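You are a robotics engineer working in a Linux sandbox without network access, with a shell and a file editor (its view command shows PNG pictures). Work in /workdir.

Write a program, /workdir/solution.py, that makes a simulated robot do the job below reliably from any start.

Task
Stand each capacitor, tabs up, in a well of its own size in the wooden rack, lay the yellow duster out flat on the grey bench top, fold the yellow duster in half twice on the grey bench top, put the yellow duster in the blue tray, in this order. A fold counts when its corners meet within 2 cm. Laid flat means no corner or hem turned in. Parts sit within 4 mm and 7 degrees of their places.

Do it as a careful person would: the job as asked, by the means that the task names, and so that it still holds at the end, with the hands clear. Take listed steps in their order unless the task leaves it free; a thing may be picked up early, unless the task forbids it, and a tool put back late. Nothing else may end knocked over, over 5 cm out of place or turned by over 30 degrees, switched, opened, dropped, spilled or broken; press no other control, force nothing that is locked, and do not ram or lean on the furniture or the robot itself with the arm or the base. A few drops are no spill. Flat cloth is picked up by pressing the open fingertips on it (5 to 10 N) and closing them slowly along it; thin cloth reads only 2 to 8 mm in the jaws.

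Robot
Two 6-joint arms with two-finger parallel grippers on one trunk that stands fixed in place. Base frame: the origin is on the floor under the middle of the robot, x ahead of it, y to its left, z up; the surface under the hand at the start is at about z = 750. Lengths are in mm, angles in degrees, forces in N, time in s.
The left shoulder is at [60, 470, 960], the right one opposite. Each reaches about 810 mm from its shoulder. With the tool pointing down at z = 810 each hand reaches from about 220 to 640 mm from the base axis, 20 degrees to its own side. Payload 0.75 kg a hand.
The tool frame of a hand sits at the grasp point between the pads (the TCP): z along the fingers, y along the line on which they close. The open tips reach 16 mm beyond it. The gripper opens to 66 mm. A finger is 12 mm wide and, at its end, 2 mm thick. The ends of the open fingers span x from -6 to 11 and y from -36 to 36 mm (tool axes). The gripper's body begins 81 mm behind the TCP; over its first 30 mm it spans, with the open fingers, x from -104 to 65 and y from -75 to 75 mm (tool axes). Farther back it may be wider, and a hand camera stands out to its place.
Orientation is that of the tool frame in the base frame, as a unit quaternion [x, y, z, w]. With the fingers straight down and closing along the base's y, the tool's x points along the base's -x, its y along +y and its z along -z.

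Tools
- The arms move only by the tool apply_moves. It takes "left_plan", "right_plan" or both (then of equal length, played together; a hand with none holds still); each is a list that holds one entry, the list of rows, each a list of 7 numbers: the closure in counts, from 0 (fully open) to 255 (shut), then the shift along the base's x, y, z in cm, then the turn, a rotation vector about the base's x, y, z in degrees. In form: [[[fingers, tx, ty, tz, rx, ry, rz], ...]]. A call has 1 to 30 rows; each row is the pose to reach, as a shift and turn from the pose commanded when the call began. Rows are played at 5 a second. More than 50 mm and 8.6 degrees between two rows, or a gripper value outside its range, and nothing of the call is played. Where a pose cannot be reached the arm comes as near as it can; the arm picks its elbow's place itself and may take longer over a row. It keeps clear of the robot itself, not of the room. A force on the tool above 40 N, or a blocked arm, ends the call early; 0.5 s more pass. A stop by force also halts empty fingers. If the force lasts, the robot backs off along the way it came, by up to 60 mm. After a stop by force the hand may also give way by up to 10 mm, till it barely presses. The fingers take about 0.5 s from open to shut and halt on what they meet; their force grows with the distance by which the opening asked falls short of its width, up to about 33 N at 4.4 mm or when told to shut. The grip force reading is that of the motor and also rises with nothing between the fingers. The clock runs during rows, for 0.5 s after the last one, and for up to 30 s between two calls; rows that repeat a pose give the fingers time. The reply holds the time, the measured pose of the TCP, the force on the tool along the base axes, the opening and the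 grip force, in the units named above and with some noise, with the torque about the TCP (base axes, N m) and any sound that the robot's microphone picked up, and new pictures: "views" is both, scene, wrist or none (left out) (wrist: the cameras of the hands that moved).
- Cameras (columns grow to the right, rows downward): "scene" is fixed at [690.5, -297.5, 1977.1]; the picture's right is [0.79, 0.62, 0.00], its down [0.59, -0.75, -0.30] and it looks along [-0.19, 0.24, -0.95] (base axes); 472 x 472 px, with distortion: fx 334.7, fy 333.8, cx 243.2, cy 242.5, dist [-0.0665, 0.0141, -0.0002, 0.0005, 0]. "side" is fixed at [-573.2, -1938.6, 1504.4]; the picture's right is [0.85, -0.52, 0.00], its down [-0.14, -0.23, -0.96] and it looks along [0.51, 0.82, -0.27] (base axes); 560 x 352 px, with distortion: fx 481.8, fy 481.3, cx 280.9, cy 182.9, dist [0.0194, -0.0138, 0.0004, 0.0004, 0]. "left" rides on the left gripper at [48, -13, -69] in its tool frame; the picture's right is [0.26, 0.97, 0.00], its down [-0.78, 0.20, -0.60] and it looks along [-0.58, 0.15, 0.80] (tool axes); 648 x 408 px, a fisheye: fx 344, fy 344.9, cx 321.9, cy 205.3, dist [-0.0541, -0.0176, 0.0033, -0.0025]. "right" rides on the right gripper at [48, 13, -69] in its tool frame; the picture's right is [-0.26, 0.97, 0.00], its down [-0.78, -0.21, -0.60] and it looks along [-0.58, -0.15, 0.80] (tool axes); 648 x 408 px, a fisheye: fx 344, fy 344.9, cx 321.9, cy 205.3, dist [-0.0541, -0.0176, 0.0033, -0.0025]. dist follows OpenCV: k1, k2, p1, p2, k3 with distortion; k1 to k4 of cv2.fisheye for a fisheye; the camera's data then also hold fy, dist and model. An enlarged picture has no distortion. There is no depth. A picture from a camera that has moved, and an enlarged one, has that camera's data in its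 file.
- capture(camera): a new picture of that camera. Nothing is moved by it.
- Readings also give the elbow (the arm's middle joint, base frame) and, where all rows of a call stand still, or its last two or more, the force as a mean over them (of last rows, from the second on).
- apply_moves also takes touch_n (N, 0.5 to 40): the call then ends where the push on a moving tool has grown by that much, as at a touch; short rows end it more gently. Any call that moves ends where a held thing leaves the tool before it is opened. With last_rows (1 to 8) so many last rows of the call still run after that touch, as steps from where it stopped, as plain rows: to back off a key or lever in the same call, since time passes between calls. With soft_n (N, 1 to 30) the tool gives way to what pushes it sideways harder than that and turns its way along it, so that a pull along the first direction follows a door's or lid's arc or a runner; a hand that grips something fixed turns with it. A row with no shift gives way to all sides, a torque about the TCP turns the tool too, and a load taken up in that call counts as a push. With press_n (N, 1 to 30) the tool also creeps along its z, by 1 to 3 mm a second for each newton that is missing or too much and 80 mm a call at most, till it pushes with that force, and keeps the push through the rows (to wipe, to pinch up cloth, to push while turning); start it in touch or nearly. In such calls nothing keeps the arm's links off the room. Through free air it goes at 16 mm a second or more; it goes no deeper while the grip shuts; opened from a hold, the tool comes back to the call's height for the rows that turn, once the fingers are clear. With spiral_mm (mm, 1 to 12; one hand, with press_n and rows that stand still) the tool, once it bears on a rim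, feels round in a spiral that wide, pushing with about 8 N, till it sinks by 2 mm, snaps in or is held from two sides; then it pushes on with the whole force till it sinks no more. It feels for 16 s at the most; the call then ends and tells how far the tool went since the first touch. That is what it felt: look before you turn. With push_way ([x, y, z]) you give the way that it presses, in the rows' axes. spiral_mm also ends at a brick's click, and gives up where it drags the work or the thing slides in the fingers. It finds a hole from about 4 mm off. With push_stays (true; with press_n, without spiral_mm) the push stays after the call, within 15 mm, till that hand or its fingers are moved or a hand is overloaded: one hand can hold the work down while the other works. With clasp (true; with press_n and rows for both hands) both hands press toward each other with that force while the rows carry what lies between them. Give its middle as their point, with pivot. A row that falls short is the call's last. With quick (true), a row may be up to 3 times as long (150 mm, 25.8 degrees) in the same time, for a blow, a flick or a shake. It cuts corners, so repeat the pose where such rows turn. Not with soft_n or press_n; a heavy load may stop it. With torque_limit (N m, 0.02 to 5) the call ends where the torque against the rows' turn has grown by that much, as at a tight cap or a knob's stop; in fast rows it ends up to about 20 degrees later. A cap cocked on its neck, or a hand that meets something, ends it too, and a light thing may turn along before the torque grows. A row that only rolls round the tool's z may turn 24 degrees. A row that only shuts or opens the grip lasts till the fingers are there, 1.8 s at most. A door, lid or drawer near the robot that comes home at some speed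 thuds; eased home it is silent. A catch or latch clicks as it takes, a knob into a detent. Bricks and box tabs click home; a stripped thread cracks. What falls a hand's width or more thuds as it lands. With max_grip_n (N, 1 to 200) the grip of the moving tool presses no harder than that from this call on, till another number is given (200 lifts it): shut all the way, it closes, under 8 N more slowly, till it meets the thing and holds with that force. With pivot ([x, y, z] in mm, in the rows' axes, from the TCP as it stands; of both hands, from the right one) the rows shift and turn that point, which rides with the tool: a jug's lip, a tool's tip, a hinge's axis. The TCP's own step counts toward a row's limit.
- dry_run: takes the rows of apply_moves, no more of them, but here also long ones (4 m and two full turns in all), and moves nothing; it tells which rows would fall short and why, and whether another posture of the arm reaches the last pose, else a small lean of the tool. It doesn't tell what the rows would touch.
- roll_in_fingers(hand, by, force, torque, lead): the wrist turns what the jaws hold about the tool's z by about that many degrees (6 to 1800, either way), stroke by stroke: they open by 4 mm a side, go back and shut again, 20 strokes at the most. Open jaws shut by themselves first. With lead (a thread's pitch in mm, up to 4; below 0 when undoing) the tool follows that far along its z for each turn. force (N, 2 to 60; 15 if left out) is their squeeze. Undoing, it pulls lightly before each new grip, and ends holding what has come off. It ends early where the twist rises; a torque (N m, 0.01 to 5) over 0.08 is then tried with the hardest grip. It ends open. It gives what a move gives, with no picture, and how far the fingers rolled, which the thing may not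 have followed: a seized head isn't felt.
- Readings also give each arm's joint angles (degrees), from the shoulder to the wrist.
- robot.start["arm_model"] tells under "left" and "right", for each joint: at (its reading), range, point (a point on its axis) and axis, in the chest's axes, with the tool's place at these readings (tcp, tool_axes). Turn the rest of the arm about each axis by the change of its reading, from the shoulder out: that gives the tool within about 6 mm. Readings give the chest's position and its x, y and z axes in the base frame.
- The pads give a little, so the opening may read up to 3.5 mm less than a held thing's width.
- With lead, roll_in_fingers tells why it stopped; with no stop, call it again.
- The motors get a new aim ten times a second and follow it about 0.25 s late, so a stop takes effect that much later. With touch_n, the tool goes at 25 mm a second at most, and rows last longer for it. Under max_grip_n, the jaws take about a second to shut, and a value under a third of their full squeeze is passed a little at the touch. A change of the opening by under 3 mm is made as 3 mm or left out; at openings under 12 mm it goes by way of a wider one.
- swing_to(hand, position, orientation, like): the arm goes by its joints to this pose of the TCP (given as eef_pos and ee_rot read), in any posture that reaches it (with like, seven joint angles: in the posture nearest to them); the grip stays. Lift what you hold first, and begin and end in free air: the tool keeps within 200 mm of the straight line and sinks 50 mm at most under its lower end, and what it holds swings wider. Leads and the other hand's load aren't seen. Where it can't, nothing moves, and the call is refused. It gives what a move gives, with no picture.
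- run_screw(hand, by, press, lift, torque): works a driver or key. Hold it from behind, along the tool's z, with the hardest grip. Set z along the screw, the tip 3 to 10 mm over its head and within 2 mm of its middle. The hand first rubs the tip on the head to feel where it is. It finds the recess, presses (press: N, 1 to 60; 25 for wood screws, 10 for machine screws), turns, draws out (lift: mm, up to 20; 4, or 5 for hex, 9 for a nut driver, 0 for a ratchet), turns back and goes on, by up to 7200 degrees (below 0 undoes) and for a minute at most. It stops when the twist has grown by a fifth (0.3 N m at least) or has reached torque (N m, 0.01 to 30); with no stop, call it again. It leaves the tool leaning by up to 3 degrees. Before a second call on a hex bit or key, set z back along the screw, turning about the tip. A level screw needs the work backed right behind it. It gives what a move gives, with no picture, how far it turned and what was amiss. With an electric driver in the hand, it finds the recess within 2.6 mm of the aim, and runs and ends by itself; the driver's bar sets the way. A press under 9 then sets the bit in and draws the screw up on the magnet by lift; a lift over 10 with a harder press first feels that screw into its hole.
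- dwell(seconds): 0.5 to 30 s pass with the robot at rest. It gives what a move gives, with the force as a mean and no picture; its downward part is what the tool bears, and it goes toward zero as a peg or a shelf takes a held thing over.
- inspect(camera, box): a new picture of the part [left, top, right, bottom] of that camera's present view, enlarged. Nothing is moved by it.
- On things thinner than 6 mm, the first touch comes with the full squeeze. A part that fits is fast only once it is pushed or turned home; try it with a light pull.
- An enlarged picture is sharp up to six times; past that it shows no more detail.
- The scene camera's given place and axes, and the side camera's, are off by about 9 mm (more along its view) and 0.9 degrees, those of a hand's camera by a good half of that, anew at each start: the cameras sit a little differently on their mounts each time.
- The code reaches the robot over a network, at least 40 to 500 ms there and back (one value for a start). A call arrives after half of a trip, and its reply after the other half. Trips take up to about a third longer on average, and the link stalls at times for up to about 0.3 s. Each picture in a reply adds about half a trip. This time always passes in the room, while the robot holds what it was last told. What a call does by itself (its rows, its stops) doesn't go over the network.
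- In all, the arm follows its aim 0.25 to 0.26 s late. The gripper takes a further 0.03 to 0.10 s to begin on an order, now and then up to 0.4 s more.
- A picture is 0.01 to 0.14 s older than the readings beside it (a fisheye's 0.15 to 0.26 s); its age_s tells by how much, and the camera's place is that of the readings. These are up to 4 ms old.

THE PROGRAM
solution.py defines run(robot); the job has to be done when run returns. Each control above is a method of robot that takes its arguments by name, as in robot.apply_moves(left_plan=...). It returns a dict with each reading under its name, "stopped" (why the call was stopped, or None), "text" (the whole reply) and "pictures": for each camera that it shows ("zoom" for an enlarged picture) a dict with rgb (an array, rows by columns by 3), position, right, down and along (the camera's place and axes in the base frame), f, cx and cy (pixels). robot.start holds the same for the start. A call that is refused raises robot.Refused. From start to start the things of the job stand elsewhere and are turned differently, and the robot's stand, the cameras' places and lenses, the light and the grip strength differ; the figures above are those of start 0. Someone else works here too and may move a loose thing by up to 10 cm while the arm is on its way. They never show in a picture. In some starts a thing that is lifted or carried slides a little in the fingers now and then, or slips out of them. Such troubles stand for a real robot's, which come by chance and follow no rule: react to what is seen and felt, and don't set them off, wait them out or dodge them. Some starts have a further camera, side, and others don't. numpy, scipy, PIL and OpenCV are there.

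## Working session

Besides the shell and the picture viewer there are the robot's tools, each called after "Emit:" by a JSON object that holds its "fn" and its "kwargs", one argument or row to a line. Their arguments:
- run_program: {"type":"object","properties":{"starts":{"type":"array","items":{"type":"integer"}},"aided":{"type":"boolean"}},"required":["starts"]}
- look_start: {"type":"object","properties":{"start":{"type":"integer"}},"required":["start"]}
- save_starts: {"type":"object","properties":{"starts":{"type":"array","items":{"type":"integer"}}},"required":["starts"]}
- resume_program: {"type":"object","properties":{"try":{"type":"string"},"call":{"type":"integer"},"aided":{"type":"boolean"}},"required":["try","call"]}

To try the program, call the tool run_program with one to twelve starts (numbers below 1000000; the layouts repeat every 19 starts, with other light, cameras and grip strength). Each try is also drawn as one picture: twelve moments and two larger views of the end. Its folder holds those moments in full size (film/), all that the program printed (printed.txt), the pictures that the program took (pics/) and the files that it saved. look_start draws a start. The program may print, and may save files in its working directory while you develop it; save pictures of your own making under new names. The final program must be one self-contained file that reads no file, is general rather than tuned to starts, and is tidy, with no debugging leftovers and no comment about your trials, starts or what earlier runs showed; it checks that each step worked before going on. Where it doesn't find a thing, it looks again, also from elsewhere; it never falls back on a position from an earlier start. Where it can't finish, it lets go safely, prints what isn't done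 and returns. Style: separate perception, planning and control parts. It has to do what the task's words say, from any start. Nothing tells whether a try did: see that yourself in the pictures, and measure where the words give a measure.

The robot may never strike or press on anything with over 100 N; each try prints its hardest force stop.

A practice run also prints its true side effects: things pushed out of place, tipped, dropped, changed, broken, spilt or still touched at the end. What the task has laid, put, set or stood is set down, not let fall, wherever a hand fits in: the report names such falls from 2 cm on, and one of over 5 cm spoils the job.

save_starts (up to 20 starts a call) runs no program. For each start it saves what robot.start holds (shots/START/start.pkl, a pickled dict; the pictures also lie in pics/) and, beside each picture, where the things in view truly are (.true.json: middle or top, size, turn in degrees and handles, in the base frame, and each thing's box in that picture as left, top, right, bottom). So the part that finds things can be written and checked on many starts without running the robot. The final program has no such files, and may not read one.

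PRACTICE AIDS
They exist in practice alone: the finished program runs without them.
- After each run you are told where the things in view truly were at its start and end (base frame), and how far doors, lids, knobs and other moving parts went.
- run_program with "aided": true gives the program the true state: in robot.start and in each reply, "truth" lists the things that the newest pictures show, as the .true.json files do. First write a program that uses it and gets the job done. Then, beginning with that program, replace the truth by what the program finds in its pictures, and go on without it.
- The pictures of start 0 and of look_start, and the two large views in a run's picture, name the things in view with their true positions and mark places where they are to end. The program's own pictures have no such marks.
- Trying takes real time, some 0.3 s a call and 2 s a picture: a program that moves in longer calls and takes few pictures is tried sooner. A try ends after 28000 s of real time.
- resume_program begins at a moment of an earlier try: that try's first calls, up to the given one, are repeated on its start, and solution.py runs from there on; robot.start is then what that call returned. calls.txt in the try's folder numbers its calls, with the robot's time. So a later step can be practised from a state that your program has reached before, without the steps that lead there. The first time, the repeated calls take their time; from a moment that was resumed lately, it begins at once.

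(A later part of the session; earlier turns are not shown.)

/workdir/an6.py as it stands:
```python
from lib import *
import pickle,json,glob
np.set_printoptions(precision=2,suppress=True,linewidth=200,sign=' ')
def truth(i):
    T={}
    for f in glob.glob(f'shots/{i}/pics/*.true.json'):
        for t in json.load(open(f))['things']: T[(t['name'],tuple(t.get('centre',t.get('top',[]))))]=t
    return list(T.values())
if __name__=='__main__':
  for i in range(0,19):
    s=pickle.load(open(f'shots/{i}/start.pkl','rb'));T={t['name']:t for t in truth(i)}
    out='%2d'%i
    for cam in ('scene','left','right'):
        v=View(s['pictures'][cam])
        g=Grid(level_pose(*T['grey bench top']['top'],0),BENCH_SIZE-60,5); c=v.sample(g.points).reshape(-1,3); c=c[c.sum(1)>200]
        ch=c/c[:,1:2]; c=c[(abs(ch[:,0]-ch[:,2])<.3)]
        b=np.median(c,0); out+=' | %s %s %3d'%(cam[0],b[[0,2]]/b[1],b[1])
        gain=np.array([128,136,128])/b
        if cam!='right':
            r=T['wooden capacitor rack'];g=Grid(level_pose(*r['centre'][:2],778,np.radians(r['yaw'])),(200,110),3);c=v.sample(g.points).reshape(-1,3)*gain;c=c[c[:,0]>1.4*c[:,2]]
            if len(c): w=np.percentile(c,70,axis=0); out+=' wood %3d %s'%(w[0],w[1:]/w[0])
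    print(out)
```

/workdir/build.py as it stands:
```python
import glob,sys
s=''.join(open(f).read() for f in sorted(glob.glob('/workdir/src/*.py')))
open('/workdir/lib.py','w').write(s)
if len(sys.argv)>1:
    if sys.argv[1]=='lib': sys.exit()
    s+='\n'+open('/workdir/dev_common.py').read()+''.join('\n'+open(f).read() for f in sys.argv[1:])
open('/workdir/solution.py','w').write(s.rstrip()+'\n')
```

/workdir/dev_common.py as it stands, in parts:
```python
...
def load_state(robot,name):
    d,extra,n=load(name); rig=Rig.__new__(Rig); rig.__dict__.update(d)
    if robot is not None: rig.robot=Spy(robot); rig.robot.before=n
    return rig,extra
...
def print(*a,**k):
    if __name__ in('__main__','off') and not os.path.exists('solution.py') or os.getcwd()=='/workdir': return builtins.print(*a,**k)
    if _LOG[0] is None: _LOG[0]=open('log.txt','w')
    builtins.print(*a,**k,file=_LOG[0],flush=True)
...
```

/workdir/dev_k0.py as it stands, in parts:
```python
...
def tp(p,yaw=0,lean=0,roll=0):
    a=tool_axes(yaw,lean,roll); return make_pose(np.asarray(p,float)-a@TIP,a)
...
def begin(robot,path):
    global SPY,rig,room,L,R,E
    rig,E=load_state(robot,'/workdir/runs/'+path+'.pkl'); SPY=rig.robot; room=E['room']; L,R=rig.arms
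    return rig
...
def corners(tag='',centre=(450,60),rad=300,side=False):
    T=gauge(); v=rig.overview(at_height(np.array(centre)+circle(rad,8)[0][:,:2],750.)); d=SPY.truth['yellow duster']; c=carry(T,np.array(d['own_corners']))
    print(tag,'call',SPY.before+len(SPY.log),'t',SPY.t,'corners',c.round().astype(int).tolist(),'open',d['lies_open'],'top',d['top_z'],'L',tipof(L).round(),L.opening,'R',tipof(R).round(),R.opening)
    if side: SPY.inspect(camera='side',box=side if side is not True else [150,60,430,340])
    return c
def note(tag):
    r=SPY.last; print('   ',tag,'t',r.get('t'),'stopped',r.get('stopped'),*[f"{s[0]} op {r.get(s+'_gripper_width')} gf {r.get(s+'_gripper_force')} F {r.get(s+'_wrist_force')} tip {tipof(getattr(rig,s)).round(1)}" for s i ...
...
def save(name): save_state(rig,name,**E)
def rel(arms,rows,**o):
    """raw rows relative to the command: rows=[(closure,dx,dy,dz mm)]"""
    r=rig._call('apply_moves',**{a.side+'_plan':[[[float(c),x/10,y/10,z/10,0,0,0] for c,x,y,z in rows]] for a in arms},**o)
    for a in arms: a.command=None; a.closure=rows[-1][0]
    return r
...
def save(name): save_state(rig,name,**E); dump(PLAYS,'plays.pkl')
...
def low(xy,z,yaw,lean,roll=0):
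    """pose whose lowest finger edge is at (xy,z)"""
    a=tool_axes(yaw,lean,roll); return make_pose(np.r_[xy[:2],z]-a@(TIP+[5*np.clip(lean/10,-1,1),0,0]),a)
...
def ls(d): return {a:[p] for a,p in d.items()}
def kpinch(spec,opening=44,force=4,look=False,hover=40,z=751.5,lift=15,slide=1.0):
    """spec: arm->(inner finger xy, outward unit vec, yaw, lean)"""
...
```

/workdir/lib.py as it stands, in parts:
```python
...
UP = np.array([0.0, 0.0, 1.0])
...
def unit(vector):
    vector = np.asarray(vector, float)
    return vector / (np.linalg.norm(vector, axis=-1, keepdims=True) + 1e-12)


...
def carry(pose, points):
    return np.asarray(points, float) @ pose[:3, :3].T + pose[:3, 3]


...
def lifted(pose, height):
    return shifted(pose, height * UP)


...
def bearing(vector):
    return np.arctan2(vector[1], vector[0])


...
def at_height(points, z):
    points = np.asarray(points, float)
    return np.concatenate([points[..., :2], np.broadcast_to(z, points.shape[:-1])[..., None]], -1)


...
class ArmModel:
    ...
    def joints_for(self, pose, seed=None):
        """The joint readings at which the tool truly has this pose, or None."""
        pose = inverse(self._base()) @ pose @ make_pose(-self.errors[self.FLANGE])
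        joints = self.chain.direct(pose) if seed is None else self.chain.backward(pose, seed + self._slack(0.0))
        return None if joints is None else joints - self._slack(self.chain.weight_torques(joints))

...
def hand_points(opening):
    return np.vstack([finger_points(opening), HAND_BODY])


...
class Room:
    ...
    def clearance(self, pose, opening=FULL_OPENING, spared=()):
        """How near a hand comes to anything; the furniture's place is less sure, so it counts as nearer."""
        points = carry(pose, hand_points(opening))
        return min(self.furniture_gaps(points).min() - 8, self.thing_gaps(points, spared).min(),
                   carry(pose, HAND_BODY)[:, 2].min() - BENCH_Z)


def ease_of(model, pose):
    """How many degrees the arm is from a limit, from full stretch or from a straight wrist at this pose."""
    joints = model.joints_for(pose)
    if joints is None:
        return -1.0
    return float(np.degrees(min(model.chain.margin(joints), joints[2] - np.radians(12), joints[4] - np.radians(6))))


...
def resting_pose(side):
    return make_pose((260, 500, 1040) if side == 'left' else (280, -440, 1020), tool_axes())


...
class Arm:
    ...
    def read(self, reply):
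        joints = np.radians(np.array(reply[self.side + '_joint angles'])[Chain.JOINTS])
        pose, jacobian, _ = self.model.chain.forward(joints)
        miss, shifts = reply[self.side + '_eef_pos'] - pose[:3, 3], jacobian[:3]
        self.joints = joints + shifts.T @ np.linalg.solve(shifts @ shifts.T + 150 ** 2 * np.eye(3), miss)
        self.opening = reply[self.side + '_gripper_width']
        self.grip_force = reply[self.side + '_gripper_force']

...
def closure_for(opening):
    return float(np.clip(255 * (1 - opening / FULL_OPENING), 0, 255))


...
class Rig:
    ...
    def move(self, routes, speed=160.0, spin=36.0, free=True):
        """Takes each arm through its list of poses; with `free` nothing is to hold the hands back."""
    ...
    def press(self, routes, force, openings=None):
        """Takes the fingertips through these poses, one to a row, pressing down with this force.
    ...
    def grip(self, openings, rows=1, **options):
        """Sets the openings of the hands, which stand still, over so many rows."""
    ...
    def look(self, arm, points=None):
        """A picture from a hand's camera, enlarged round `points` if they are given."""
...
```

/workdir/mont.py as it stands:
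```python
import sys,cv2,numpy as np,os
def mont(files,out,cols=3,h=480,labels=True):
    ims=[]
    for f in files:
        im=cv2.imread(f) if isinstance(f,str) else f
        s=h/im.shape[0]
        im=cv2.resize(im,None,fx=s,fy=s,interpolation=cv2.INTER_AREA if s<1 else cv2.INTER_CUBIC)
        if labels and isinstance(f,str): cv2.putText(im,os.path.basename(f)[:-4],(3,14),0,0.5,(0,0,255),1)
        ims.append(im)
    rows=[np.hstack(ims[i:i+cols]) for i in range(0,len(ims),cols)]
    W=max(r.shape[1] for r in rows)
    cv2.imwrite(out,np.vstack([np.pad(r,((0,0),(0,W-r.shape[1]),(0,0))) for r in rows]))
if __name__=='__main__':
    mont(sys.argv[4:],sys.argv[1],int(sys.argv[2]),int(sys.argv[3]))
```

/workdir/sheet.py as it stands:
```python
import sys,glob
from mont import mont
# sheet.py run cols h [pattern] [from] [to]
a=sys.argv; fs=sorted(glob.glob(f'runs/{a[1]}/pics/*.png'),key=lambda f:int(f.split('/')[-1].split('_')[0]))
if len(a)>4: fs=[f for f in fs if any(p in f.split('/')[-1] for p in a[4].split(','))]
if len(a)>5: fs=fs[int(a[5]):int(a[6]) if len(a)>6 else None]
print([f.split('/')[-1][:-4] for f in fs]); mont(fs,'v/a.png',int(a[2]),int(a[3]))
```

View /workdir/v/a.png

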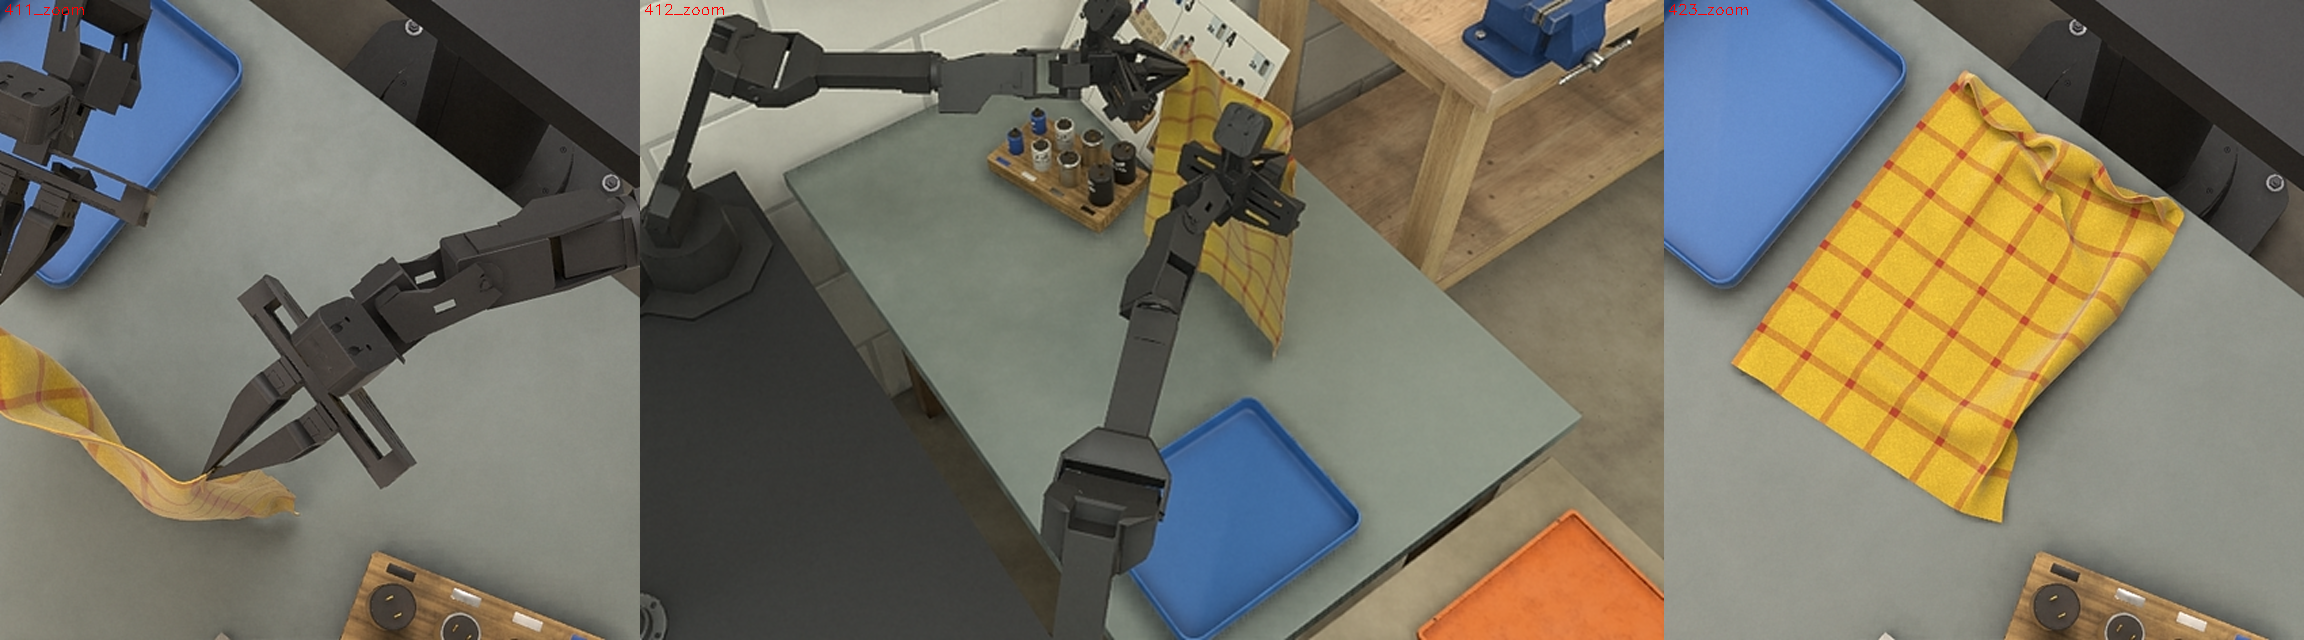

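```bash
cd /workdir && cat > dev_k5.py <<'E'
def near_pair(c):
    i=np.argsort(c[:,0])[:2]; i=i[np.argsort(c[i,1])]; return c[i[0]],c[i[1]]
def bis_pinch(c,opening=32,d=8,**k):
    r,l=near_pair(c); e=unit(at_height(l-r,0)); n=np.cross(e,UP); yaw=np.degrees(bearing(n))
    kpinch({R:(r+unit(n+e)*(d+opening),-unit(n+e),yaw+135,0),L:(l+unit(n-e)*(d+opening),-unit(n-e),yaw-135,0)},opening=opening,**k)
    return np.linalg.norm((r+unit(n+e)*(d+opening))-(l+unit(n-e)*(d+opening)))
def both(path,w,**k):
    rig.move({a:[tp((x,20+s*(w/2+dw),z),-s*yaw,l) for x,z,yaw,l,dw in path] for a,s in((L,1),(R,-1))},free=False,**k)
def away():
    rig.move({a:[lifted(a.pose,60),resting_pose(a.side)] for a in(L,R)})
def run(robot):
    begin(robot,'022_start13/hang')
    both([(450,1150,15,55,0),(245,1140,15,45,0)],204); note('hang')
    both([(262,1112,15,45,0),(305,1075,15,45,0),(455,940,15,42,0),(595,800,15,37,0),(630,764,15,35,0),(640,758,15,35,0)],204,speed=130); note('down')
    c=corners('down'); rig.grip({L:42,R:42},rows=1); away()
    c=corners('flat',side=True); save('flat')
    w=bis_pinch(c,look=True); print('w',w)
    both([(310,850,115,25,3),(330,1000,90,45,8),(245,1135,90,45,8)],w); note('hang')
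    c=corners('hang',side=True); [rig.look(a) for a in(L,R)]; save('hang')
    both([(258,1100,90,45,8),(300,1062,90,45,8),(445,930,75,40,8),(578,800,55,34,6),(612,766,45,32,2),(622,758,45,32,0)],w,speed=130); note('down')
    c=corners('down'); [rig.look(a) for a in(L,R)]; save('down')
    rig.grip({L:32,R:32},rows=1); [rig.look(a) for a in(L,R)]; away()
    c=corners('flat',side=True); save('flat2')
E
python3 build.py dev_k0.py dev_k5.py; cat > an32.py <<'E'
from off import *
exec(open('dev_k0.py').read()); 
rig,E=load_state(None,'runs/022_start13/hang.pkl'); L,R=rig.arms; room=E['room']
from scipy.spatial import cKDTree
def pair_gap(pl,pr): return cKDTree(carry(pl,hand_points(5))).query(carry(pr,hand_points(5)))[0].min()
def chk(path,w):
    for x,z,yaw,l,dw in path:
        ps=[tp((x,20+s*(w/2+dw),z),-s*yaw,l) for s in(1,-1)]
        print((x,z,yaw,l),[round(ease_of(a.model,p)) for a,p in zip((L,R),ps)],[round(room.clearance(p)) for p in ps],round(pair_gap(*ps)), np.degrees(R.model.joints_for(ps[1])).round() if R.model.joints_for(ps[1]) is not None else None)
if __name__=='__main__':
    chk([(450,1150,15,55,0),(245,1140,15,45,0),(630,764,15,35,0),(640,758,15,35,0)],204)
    chk([(300,755,135,0,0),(310,850,115,25,3),(330,1000,90,45,8),(245,1135,90,45,8),(258,1100,90,45,8),(300,1062,90,45,8),(445,930,75,40,8),(578,800,55,34,6),(612,766,45,32,2),(622,758,45,32,0)],224)
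E
python3 an32.py
```

```text
(450, 1150, 15, 55) [48, 51] [341, 341] 83 [ 57.   9.  75. -38.  57.  51.]
(245, 1140, 15, 45) [47, 47] [300, 300] 76 [ 83.  -2.  85. -40.  79.  68.]
(630, 764, 15, 35) [13, 8] [34, 5] 69 [ 38.  62.  47. -18.  39.  34.]
(640, 758, 15, 35) [10, 4] [28, 2] 69 [ 37.  66.  42. -17.  41.  32.]
(300, 755, 135, 0) [38, 35] [23, 23] 22 [ 58.  35.  96.   2.  48. -79.]
(310, 850, 115, 25) [45, 44] [91, 77] 92 [ 45.  21. 104.  33.  50. -90.]
(330, 1000, 90, 45) [47, 42] [192, 192] 215 [ 38.   1. 109.  49.  48. -78.]
(245, 1135, 90, 45) [60, 55] [290, 292] 215 [ 49. -14.  99.  34.  61. -49.]
(258, 1100, 90, 45) [55, 50] [259, 259] 215 [ 47. -12. 104.  37.  56. -55.]
(300, 1062, 90, 45) [53, 48] [233, 233] 215 [ 42.  -6. 105.  42.  54. -65.]
(445, 930, 75, 40) [36, 34] [176, 148] 177 [ 34.  18.  97.  43.  40. -69.]
(578, 800, 55, 34) [26, 23] [28, 27] 139 [ 31.  47.  70.  26.  33. -42.]
(612, 766, 45, 32) [17, 13] [15, 11] 126 [ 32.  57.  57.  14.  35. -22.]
(622, 758, 45, 32) [14, 10] [12, 3] 122 [ 31.  60.  52.  14.  37. -22.]
```

```bash
cd /workdir && sed -i 's/yaw+135,0)/yaw+135,9)/; s/yaw-135,0)/yaw-135,9)/' dev_k5.py && python3 build.py dev_k0.py dev_k5.py
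```

```text
(no output)
```

Emit:
{"fn": "resume_program", "kwargs": {
  "try": "runs/022_start13",
  "call": 360,
  "aided": true
}}

```text
start 13: the program ran to its end; ended at 627 s after 31 calls; force stops 0; side effects: none; picture: runs/023_start13/film.png
truly, at the start (base frame, mm): wooden capacitor rack middle [621.0, 366.0, 764.0], turned -72.0 degrees; blue capacitor middle [427.0, 353.0, 782.0], turned -123.0 degrees; blue capacitor middle [353.0, 551.0, 782.0], turned -109.0 degrees; white capacitor middle [352.0, 221.0, 785.0], turned -55.0 degrees; white capacitor middle [349.0, 462.0, 785.0], turned -62.0 degrees; silver capacitor middle [417.0, 456.0, 789.0], turned -81.0 degrees; silver capacitor middle [478.0, 445.0, 789.0], turned -80.0 degrees; black capacitor middle [476.0, 505.0, 793.0], turned -93.0 degrees; black capacitor middle [310.0, 282.0, 793.0], turned -96.0 degrees; yellow duster middle [431.0, 66.0, 768.0], its own corners [[517.0, 90.0, 751.0], [569.0, 37.0, 763.0], [298.0, 75.0, 752.0], [399.0, 164.0, 751.0]], 26% lying open; grey bench top top [600.0, 115.0, 750.0], turned 90.0 degrees; duster tray top [450.0, -250.0, 754.0], turned -90.0 degrees; blue tray middle [450.0, -250.0, 765.0], turned -90.0 degrees
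truly, at the end (base frame, mm): wooden capacitor rack middle [622.0, 366.0, 764.0], turned -72.0 degrees; blue capacitor middle [630.0, 461.0, 790.0], turned -113.0 degrees; blue capacitor middle [575.0, 443.0, 790.0], turned -139.0 degrees; white capacitor middle [592.0, 392.0, 793.0], turned -25.0 degrees; white capacitor middle [647.0, 409.0, 793.0], turned -52.0 degrees; silver capacitor middle [608.0, 337.0, 797.0], turned -89.0 degrees; silver capacitor middle [664.0, 354.0, 797.0], turned -111.0 degrees; black capacitor middle [682.0, 296.0, 801.0], turned -73.0 degrees; black capacitor middle [627.0, 278.0, 801.0], turned -117.0 degrees; yellow duster middle [432.0, -64.0, 765.0], its own corners [[284.0, -179.0, 766.0], [322.0, 51.0, 751.0], [426.0, -106.0, 757.0], [630.0, -106.0, 773.0]], 50% lying open; grey bench top top [600.0, 115.0, 750.0], turned 90.0 degrees; duster tray top [450.0, -250.0, 754.0], turned -90.0 degrees; blue tray middle [450.0, -250.0, 765.0], turned -90.0 degrees; wire brush middle [380.0, -750.0, 770.0], turned 160.0 degrees; steel motor plate middle [120.0, -750.0, 753.0], turned 90.0 degrees
```

```bash
cd /workdir; cat runs/023_start13/log.txt | cut -c1-200; python3 sheet.py 023_start13 5 290 zoom,left,right 1
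```

```text
    hang t 581.5 stopped None l op 2.7 gf 5.2 F [0.5, -0.3, -2.9] tip [  246.    121.1  1137.8] r op 2.4 gf 5.1 F [-0.7, 3.3, 1.4] tip [ 242.9  -81.3 1136.7]
    down t 587.2 stopped None l op 2.7 gf 5.5 F [8.5, -6.8, -1.5] tip [ 640.7  121.2  761.5] r op 2.4 gf 5.7 F [1.1, 2.1, 0.8] tip [638.6 -80.4 759.7]
down call 363 t 587.2 corners [[643, -80, 756], [638, 134, 751], [268, 170, 751], [268, -124, 759]] open 0.94 top 773.0 L [ 641.  121.  761.] 2.7 R [639. -80. 760.] 2.4
flat call 366 t 593.9 corners [[656, -109, 751], [645, 153, 751], [268, 170, 751], [268, -124, 759]] open 0.96 top 769.0 L [  259.   501.  1024.] 41.6 R [ 278. -441. 1000.] 42.4
STATE flat call 367 t 593.9 real 35
    pressed t 602.8 stopped None l op 31.6 gf 0.0 F [1.3, 0.4, 8.7] tip [ 281.1  151.3  752.7] r op 32.4 gf 0.1 F [2.7, 3.5, 10.9] tip [ 281.8 -105.4  751.7]
    closed t 605.6 stopped None l op 0.0 gf 25.9 F [-9.0, 8.2, 13.0] tip [ 290.   142.3  752.8] r op 2.2 gf 33.0 F [-8.0, -11.9, 12.2] tip [290.7 -96.1 751.5]
    lifted t 607.9 stopped None l op 0.0 gf 25.5 F [0.6, -1.2, -2.0] tip [ 293.5  137.5  767.8] r op 2.2 gf 33.2 F [-2.3, -2.4, -0.9] tip [292.8 -92.6 768. ]
w 237.56619501310328
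    hang t 612.0 stopped None l op 0.0 gf 26.0 F [4.1, -3.5, 3.1] tip [  246.1   145.8  1134.4] r op 2.2 gf 33.2 F [-0.3, -2.0, -3.9] tip [ 245.2 -108.8 1132. ]
hang call 378 t 612.0 corners [[197, -138, 769], [312, 45, 751], [257, -112, 916], [241, -108, 1121]] open 0.2 top 1152.0 L [  246.   146.  1134.] 0.0 R [ 245. -109. 1132.] 2.2
STATE hang call 381 t 612.0 real 92
    down t 618.6 stopped None l op 0.0 gf 25.8 F [-7.9, 4.1, -0.8] tip [ 623.   138.9  759.5] r op 2.2 gf 33.1 F [-12.8, -7.9, -0.1] tip [621.5 -99.2 758.6]
down call 383 t 618.6 corners [[286, -183, 766], [324, 47, 751], [428, -110, 758], [614, -95, 755]] open 0.49 top 799.0 L [ 623.  139.  760.] 0.0 R [622. -99. 759.] 2.2
STATE down call 385 t 618.6 real 121
flat call 390 t 626.1 corners [[286, -183, 766], [324, 47, 751], [428, -110, 757], [632, -110, 773]] open 0.5 top 799.0 L [  258.   500.  1023.] 32.1 R [ 279. -440. 1005.] 32.1
STATE flat2 call 391 t 626.1 real 138
['417_zoom', '420_zoom', '421_zoom', '425_right', '426_left', '428_right', '429_left', '432_zoom', '433_zoom', '434_left', '435_right', '438_zoom', '439_left', '440_right', '442_left', '443_right', '445_zoom', '446_zoom']
```

View /workdir/v/a.png

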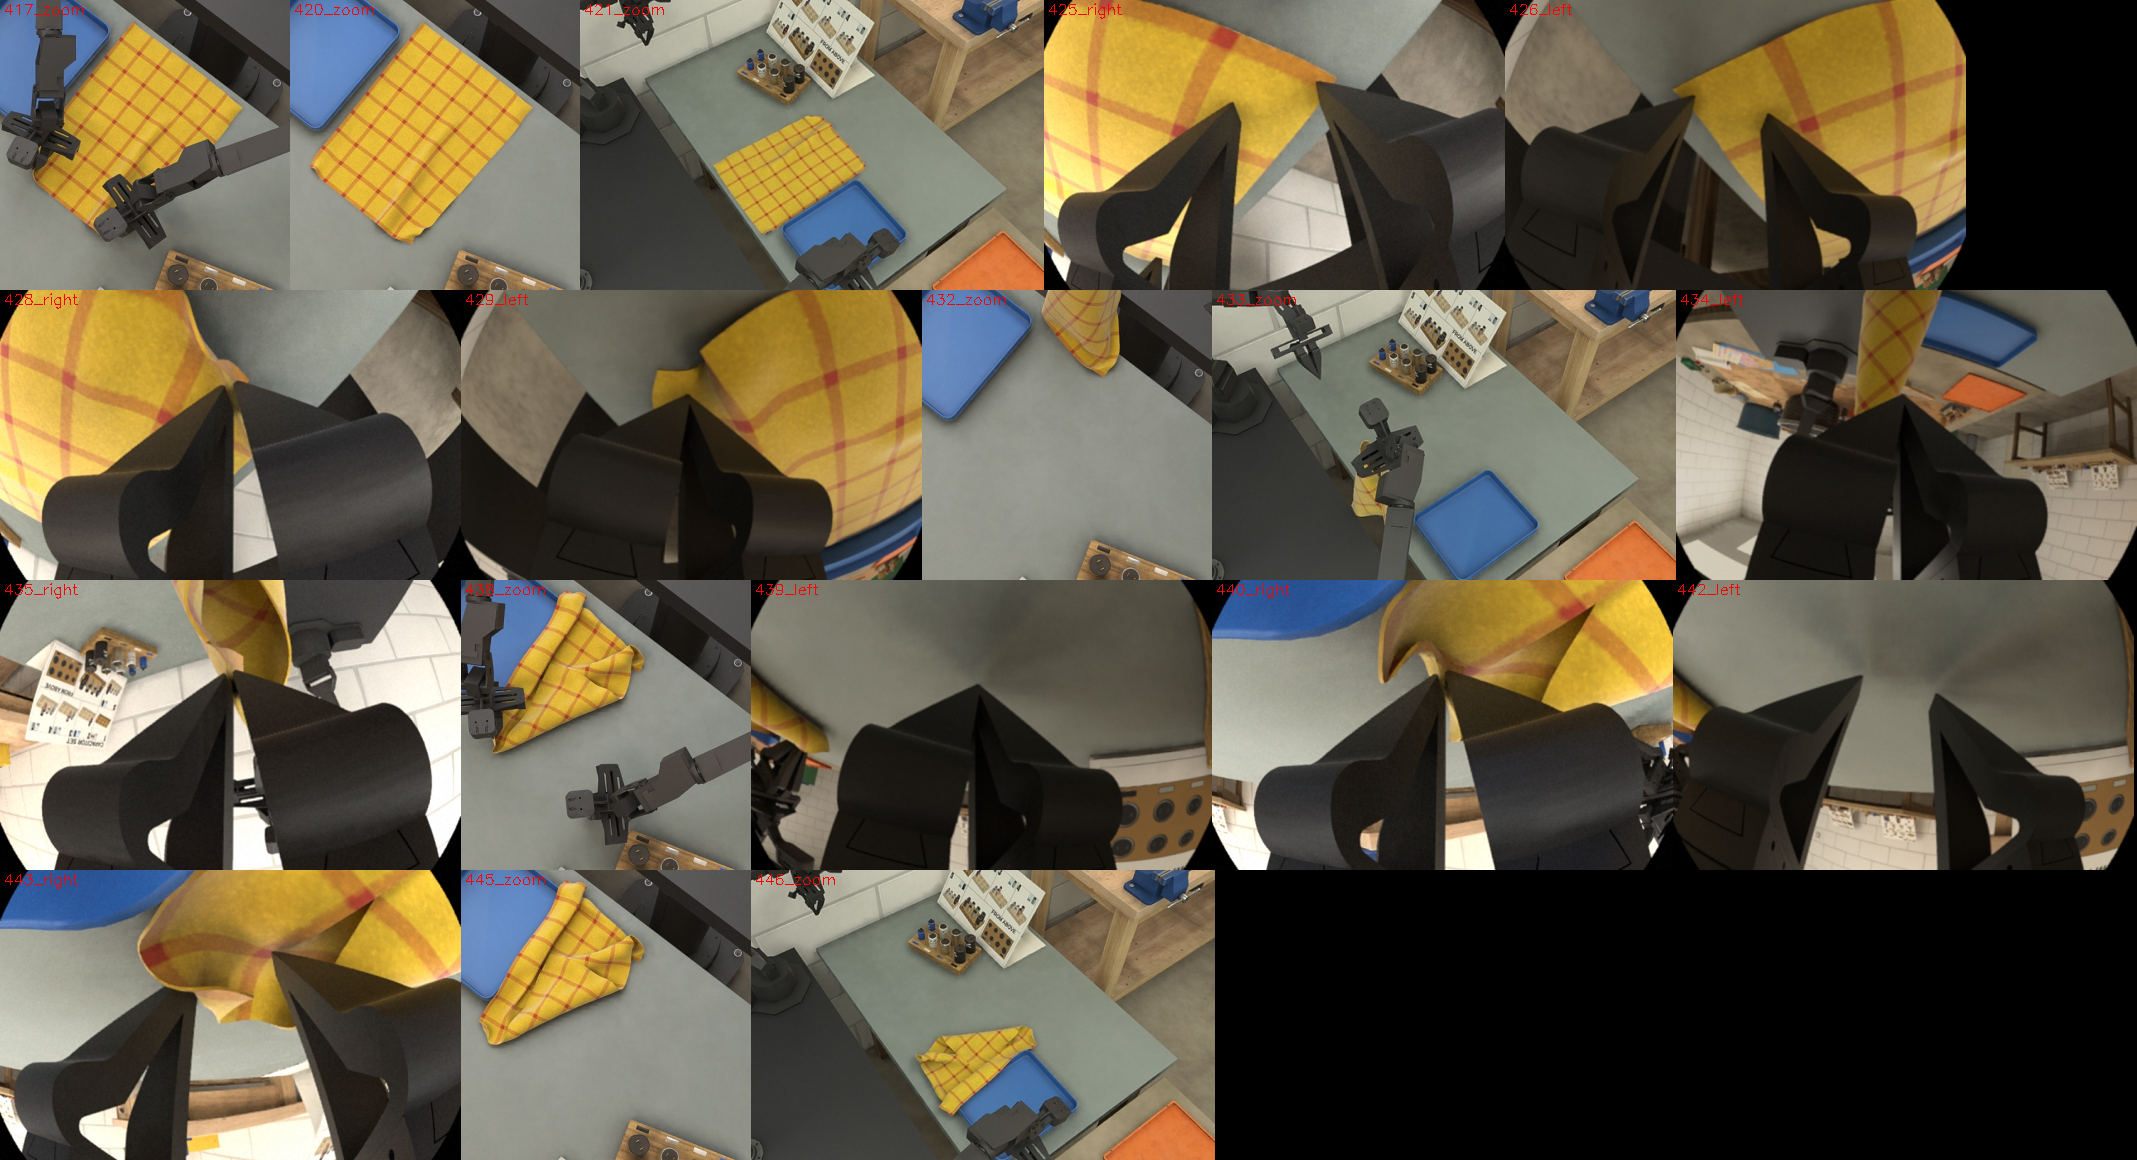

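```bash
cd /workdir
cat > dev_k6.py <<'E'
def near_pair(c):
    i=np.argsort(c[:,0])[:2]; i=i[np.argsort(c[i,1])]; return c[i[0]],c[i[1]]
def far_pair(c):
    i=np.argsort(c[:,0])[2:]; i=i[np.argsort(c[i,1])]; return c[i[0]],c[i[1]]
def both(path,w,y0=20,**k):
    rig.move({a:[tp((x,y0+s*(w/2+dw),z),-s*yaw,l) for x,z,yaw,l,dw in path] for a,s in((L,1),(R,-1))},free=False,**k)
def away():
    rig.move({a:[lifted(a.pose,60),resting_pose(a.side)] for a in(L,R)})
def edge_pinch(c,opening=40,side=7,depth=9,lean=8,**k):
    r,l=near_pair(c); e=unit(at_height(l-r,0)); n=np.cross(e,UP); yaw=np.degrees(bearing(n))
    a,b=r+e*(side+opening)+n*depth,l-e*(side+opening)+n*depth
    kpinch({R:(a,-e,yaw+5,lean),L:(b,e,yaw-5,lean)},opening=opening,**k)
    return np.linalg.norm(a-b)
def bis_pinch(c,opening=32,d=8,**k):
    r,l=near_pair(c); e=unit(at_height(l-r,0)); n=np.cross(e,UP); yaw=np.degrees(bearing(n))
    a,b=r+unit(n+e)*(d+opening),l+unit(n-e)*(d+opening)
    kpinch({R:(a,-unit(n+e),yaw+135,9),L:(b,-unit(n-e),yaw-135,9)},opening=opening,**k)
    return np.linalg.norm(a-b)
E
cat > dev_k7.py <<'E'
def run(robot):
    begin(robot,'023_start13/flat')
    c=corners('start')
    w=edge_pinch(c,look=True,depth=5); print('w',w)
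    both([(282,850,5,0,3),(262,935,5,-10,4),(340,940,5,-15,4)],w,23,speed=110); note('up')
    c=corners('up',side=True); r,l=far_pair(c[[0,1,0,1]]+[[0,0,0],[0,0,0],[-1,0,0],[-1,0,0]]); x=(c[0,0]+c[1,0])/2-8; y=(c[0,1]+c[1,1])/2; print(x,y)
    both([(x-130,900,5,-12,4),(x-50,825,5,-8,4),(x-10,778,5,-8,3),(x,764,5,-8,2)],w,y,speed=110); note('down')
    c=corners('down'); [rig.look(a) for a in(L,R)]; save('down')
    rig.grip({L:40,R:40},rows=1); [rig.look(a) for a in(L,R)]; away()
    c=corners('folded',side=True); save('folded')
E
python3 build.py dev_k0.py dev_k6.py dev_k7.py; python3 - <<'E'
from an32 import *
chk([(276,755,5,8,0),(282,850,5,0,3),(262,935,5,-10,4),(340,940,5,-15,4),(400,900,5,-12,4),(480,825,5,-8,4),(530,764,5,-8,2),(530,764,5,0,2),(500,764,5,0,2)],200)
E
```

```text
(276, 755, 5, 8) [32, 36] [10, 10] 46 [ 63.  33. 101.  -8.  42.  64.]
(282, 850, 5, 0) [50, 45] [87, 76] 50 [ 59.  25.  93.   2.  62.  53.]
(262, 935, 5, -10) [45, 44] [120, 120] 48 [ 57.  22.  82.  10.  82.  50.]
(340, 940, 5, -15) [34, 31] [180, 160] 46 [ 48.  34.  61.  13.  95.  42.]
(400, 900, 5, -12) [33, 26] [193, 120] 47 [ 45.  44.  51.  10.  94.  38.]
(480, 825, 5, -8) [16, 5] [122, 49] 49 [ 40.  65.  23.   7.  98.  34.]
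(530, 764, 5, -8) [-1, -1] [75, 18] 45 None
(530, 764, 5, 0) [7, -1] [81, 18] 48 None
(500, 764, 5, 0) [14, 7] [85, 18] 48 [ 41.  63.  38.   2.  78.  34.]
```

```bash
cd /workdir && cat > dev_k7.py <<'E'
def run(robot):
    begin(robot,'023_start13/flat')
    c=corners('start')
    w=edge_pinch(c,look=True,depth=5); print('w',w)
    both([(282,850,5,0,3),(262,990,5,-10,4),(270,945,5,-15,4),(300,935,5,-15,4)],w,23,speed=110); note('up')
    c=corners('up',side=True); x=(c[0,0]+c[1,0])/2-8; y=(c[0,1]+c[1,1])/2; print(x,y)
    e=-5 if x<480 else 5
    both([(x-130,895,5,-12,4),(x-50,825,5,e,4),(x-10,778,5,e,3),(x,764,5,e,2)],w,y,speed=110); note('down')
    c=corners('down'); [rig.look(a) for a in(L,R)]; save('down')
    rig.grip({L:40,R:40},rows=1); [rig.look(a) for a in(L,R)]; away()
    c=corners('folded',side=True); save('folded')
E
python3 build.py dev_k0.py dev_k6.py dev_k7.py
```

```text
(no output)
```

Emit:
{"fn": "resume_program", "kwargs": {
  "try": "runs/023_start13",
  "call": 367,
  "aided": true
}}

```text
start 13: the program crashed; ended at 613 s after 13 calls; force stops 0; side effects: none; picture: runs/024_start13/film.png
truly, at the start (base frame, mm): wooden capacitor rack middle [621.0, 366.0, 764.0], turned -72.0 degrees; blue capacitor middle [427.0, 353.0, 782.0], turned -123.0 degrees; blue capacitor middle [353.0, 551.0, 782.0], turned -109.0 degrees; white capacitor middle [352.0, 221.0, 785.0], turned -55.0 degrees; white capacitor middle [349.0, 462.0, 785.0], turned -62.0 degrees; silver capacitor middle [417.0, 456.0, 789.0], turned -81.0 degrees; silver capacitor middle [478.0, 445.0, 789.0], turned -80.0 degrees; black capacitor middle [476.0, 505.0, 793.0], turned -93.0 degrees; black capacitor middle [310.0, 282.0, 793.0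], turned -96.0 degrees; yellow duster middle [431.0, 66.0, 768.0], its own corners [[517.0, 90.0, 751.0], [569.0, 37.0, 763.0], [298.0, 75.0, 752.0], [399.0, 164.0, 751.0]], 26% lying open; grey bench top top [600.0, 115.0, 750.0], turned 90.0 degrees; duster tray top [450.0, -250.0, 754.0], turned -90.0 degrees; blue tray middle [450.0, -250.0, 765.0], turned -90.0 degrees
truly, at the end (base frame, mm): wooden capacitor rack middle [622.0, 366.0, 764.0], turned -72.0 degrees; blue capacitor middle [630.0, 461.0, 790.0], turned -113.0 degrees; blue capacitor middle [575.0, 443.0, 790.0], turned -139.0 degrees; white capacitor middle [592.0, 392.0, 793.0], turned -25.0 degrees; white capacitor middle [647.0, 409.0, 793.0], turned -52.0 degrees; silver capacitor middle [608.0, 337.0, 797.0], turned -89.0 degrees; silver capacitor middle [664.0, 354.0, 797.0], turned -111.0 degrees; black capacitor middle [682.0, 296.0, 801.0], turned -73.0 degrees; black capacitor middle [627.0, 278.0, 801.0], turned -117.0 degrees; yellow duster middle [459.0, 30.0, 751.0], its own corners [[654.0, -105.0, 751.0], [643.0, 172.0, 751.0], [262.0, 171.0, 751.0], [264.0, -115.0, 753.0]], 98% lying open; grey bench top top [600.0, 115.0, 750.0], turned 90.0 degrees; duster tray top [450.0, -250.0, 754.0], turned -90.0 degrees; blue tray middle [450.0, -250.0, 765.0], turned -90.0 degrees
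Traceback (most recent call last):
  File "solution.py", line 2003, in run
    both([(x-130,895,5,-12,4),(x-50,825,5,e,4),(x-10,778,5,e,3),(x,764,5,e,2)],w,y,speed=110); note('down')
    ~~~~^^^^^^^^^^^^^^^^^^^^^^^^^^^^^^^^^^^^^^^^^^^^^^^^^^^^^^^^^^^^^^^^^^^^^^^^^^^^^^^^^^^^^
  File "solution.py", line 1982, in both
    rig.move({a:[tp((x,y0+s*(w/2+dw),z),-s*yaw,l) for x,z,yaw,l,dw in path] for a,s in((L,1),(R,-1))},free=False,**k)
    ~~~~~~~~^^^^^^^^^^^^^^^^^^^^^^^^^^^^^^^^^^^^^^^^^^^^^^^^^^^^^^^^^^^^^^^^^^^^^^^^^^^^^^^^^^^^^^^^^^^^^^^^^^^^^^^^^
  File "solution.py", line 1460, in move
    tracks = [arm.joints_along(poses) for arm, poses in zip(arms, timed)]
              ~~~~~~~~~~~~~~~~^^^^^^^
  File "solution.py", line 1348, in joints_along
    raise Trouble(f'the {self.side} arm does not reach {np.round(pose[:3, 3])}')
<run_path>.Trouble: the left arm does not reach [ 511.  133.  911.]
```

```bash
cd /workdir; cat runs/024_start13/log.txt | cut -c1-200; python3 sheet.py 024_start13 5 290 zoom,left,right 2
```

```text
start call 368 t 594.3 corners [[656, -109, 751], [645, 153, 751], [268, 170, 751], [268, -124, 759]] open 0.96 top 769.0 L [  259.   501.  1024.] 41.6 R [ 278. -441. 1000.] 42.4
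    pressed t 602.5 stopped None l op 38.6 gf 0.1 F [2.3, -1.7, 8.0] tip [ 274.7  143.4  752.8] r op 39.4 gf 0.1 F [-2.8, -6.2, 9.8] tip [274.9 -97.4 751.7]
    closed t 605.6 stopped None l op 0.0 gf 25.9 F [-3.2, 10.7, 14.8] tip [ 276.2  128.9  752.6] r op 0.0 gf 26.1 F [-5.8, -14.3, 12.2] tip [275.7 -80.8 751.4]
    lifted t 607.9 stopped None l op 0.0 gf 26.0 F [5.8, -9.0, -1.5] tip [ 279.1  121.   767.1] r op 0.0 gf 25.5 F [-0.8, -3.6, -1.0] tip [275.6 -75.6 767.6]
w 200.1599360511492
    up t 612.0 stopped None l op 0.0 gf 25.9 F [-0.7, -0.3, 0.0] tip [ 299.1  126.5  935.6] r op 0.0 gf 25.8 F [-0.1, -0.4, -3.3] tip [298.6 -82.5 932.4]
up call 379 t 612.0 corners [[656, -109, 751], [645, 168, 751], [264, 167, 751], [266, -119, 753]] open 0.98 top 763.0 L [ 299.  126.  936.] 0.0 R [299. -83. 932.] 0.0
642.353059811737 29.501339174896692
['427_right', '428_left', '430_right', '431_left', '435_zoom', '436_zoom']
```

View /workdir/v/a.png

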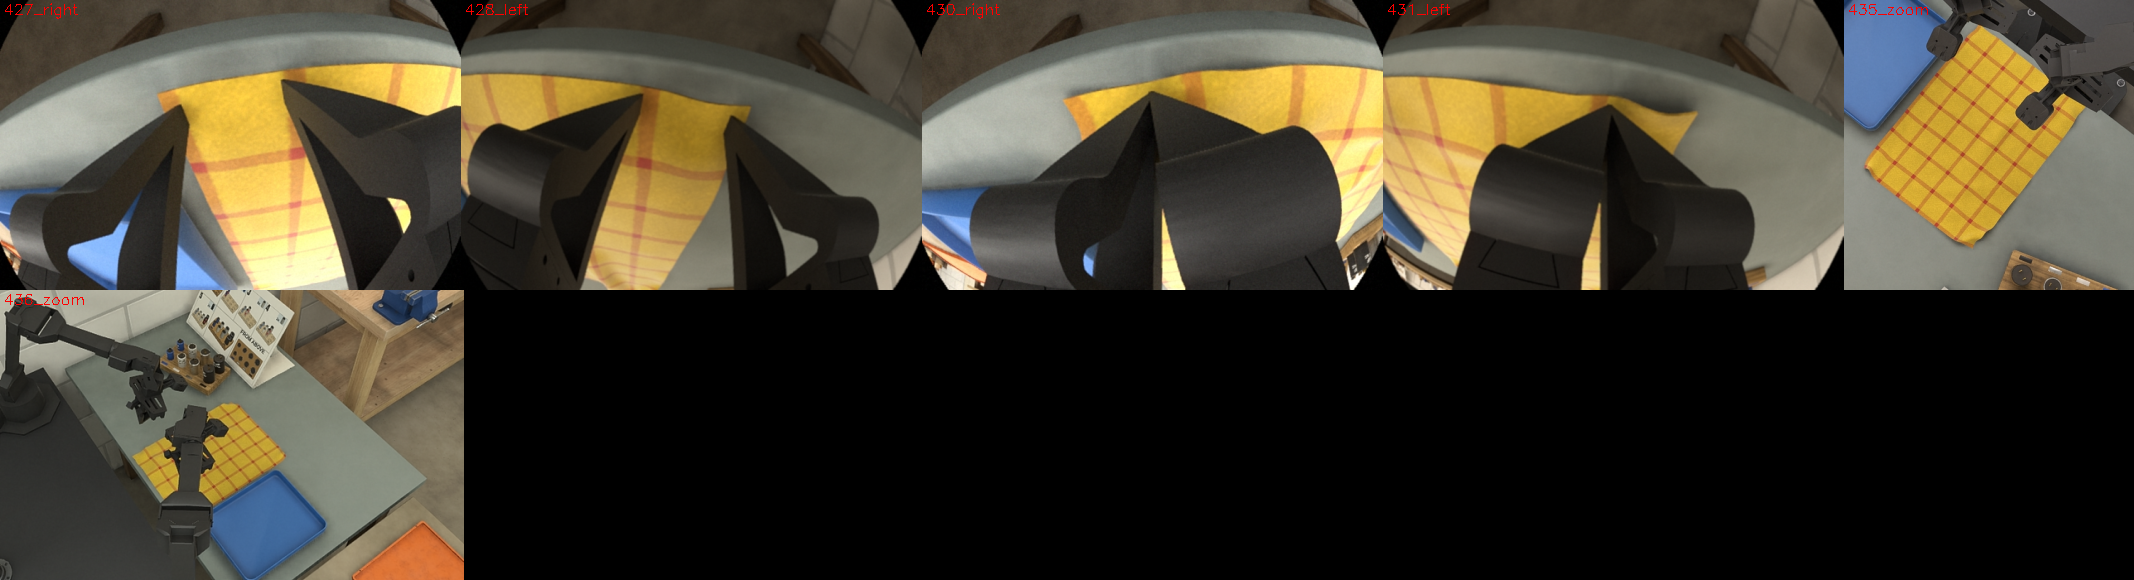

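```bash
cd /workdir && cat > dev_k7.py <<'E'
def trial(opening,force,step,slide,depth,side=7,lean=8,mode='j'):
    c=corners(f'== op {opening} F {force} step {step} slide {slide} depth {depth} side {side} lean {lean} {mode}\n    ',centre=(300,20),rad=200)
    r,l=near_pair(c); e=unit(at_height(l-r,0)); n=np.cross(e,UP); yaw=np.degrees(bearing(n))
    spec={R:(r+e*(side+opening)+n*depth,-e,yaw+5,lean),L:(l-e*(side+opening)+n*depth,e,yaw-5,lean)}
    for a in spec: a.closure=closure_for(opening)
    at=lambda h,o:{a:low(s[0]+s[1]*(opening/2+slide*(o-opening)/2),751.5+h,*s[2:]) for a,s in spec.items()}
    try:
        rig.move(ls(at(25,opening))); rig.move(ls(at(2,opening)),speed=80)
        os_=list(np.arange(opening-step,11,-step))+[0,0,0,0]
        if mode=='j':
            rig.press({a:[p]*3 for a,p in at(0,opening).items()},force); note('pressed')
            rig.press({a:[at(0,o)[a] for o in os_] for a in spec},force,os_)
        else:
            rel(spec,[(closure_for(opening),0,0,0)]*4,press_n=force,push_way=[0,0,-1]); note('pressed')
            rel(spec,[(closure_for(o),0,0,0) for o in os_[:-3]],press_n=force,push_way=[0,0,-1])
        note('closed'); [rig.look(a) for a in spec]
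        if mode!='j': rel(spec,[(255,0,0,12)])
        try: rig.move(ls(at(18,0)),speed=60,free=False)
        except Trouble as t: print(t)
        print('   RESULT',L.opening,R.opening,L.grip_force,R.grip_force)
        if max(L.opening,R.opening)>0.8:
            rig.move(ls(at(4,0)),speed=60,free=False); rig.press({a:[at(0,o)[a] for o in(0,opening/2,opening,opening)] for a in spec},1,[0,opening/2,opening,opening])
        rig.move(ls(at(25,opening)))
    except Trouble as t: print('TROUBLE',t)
def run(robot):
    begin(robot,'023_start13/flat')
    for t in [(40,9,5,1,9),(40,9,3.2,0,9),(40,7,7,0,9,7,8,'n'),(40,4,3.2,1,16),(40,13,5,1,16),(56,9,5,1,12),(40,9,5,1,12,14),(40,9,5,1,9,7,25)]:
        trial(*t)
E
python3 build.py dev_k0.py dev_k6.py dev_k7.py
```

```text
(no output)
```

Emit:
{"fn": "resume_program", "kwargs": {
  "try": "runs/023_start13",
  "call": 367,
  "aided": true
}}

```text
start 13: the program ran to its end; ended at 734 s after 101 calls; force stops 0; side effects: none; picture: runs/025_start13/film.png
truly, at the start (base frame, mm): wooden capacitor rack middle [621.0, 366.0, 764.0], turned -72.0 degrees; blue capacitor middle [427.0, 353.0, 782.0], turned -123.0 degrees; blue capacitor middle [353.0, 551.0, 782.0], turned -109.0 degrees; white capacitor middle [352.0, 221.0, 785.0], turned -55.0 degrees; white capacitor middle [349.0, 462.0, 785.0], turned -62.0 degrees; silver capacitor middle [417.0, 456.0, 789.0], turned -81.0 degrees; silver capacitor middle [478.0, 445.0, 789.0], turned -80.0 degrees; black capacitor middle [476.0, 505.0, 793.0], turned -93.0 degrees; black capacitor middle [310.0, 282.0, 793.0], turned -96.0 degrees; yellow duster middle [431.0, 66.0, 768.0], its own corners [[517.0, 90.0, 751.0], [569.0, 37.0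, 763.0], [298.0, 75.0, 752.0], [399.0, 164.0, 751.0]], 26% lying open; grey bench top top [600.0, 115.0, 750.0], turned 90.0 degrees; duster tray top [450.0, -250.0, 754.0], turned -90.0 degrees; blue tray middle [450.0, -250.0, 765.0], turned -90.0 degrees
truly, at the end (base frame, mm): wooden capacitor rack middle [622.0, 366.0, 764.0], turned -72.0 degrees; blue capacitor middle [630.0, 461.0, 790.0], turned -113.0 degrees; blue capacitor middle [575.0, 443.0, 790.0], turned -139.0 degrees; white capacitor middle [592.0, 392.0, 793.0], turned -25.0 degrees; white capacitor middle [647.0, 409.0, 793.0], turned -52.0 degrees; silver capacitor middle [608.0, 337.0, 797.0], turned -89.0 degrees; silver capacitor middle [664.0, 354.0, 797.0], turned -111.0 degrees; black capacitor middle [682.0, 296.0, 801.0], turned -73.0 degrees; black capacitor middle [627.0, 278.0, 801.0], turned -117.0 degrees; yellow duster middle [401.0, 6.0, 749.0], its own corners [[601.0, -125.0, 751.0], [574.0, 161.0, 751.0], [240.0, 130.0, 699.0], [236.0, -147.0, 721.0]], 88% lying open; grey bench top top [600.0, 115.0, 750.0], turned 90.0 degrees; duster tray top [450.0, -250.0, 754.0], turned -90.0 degrees; blue tray middle [450.0, -250.0, 765.0], turned -90.0 degrees
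```

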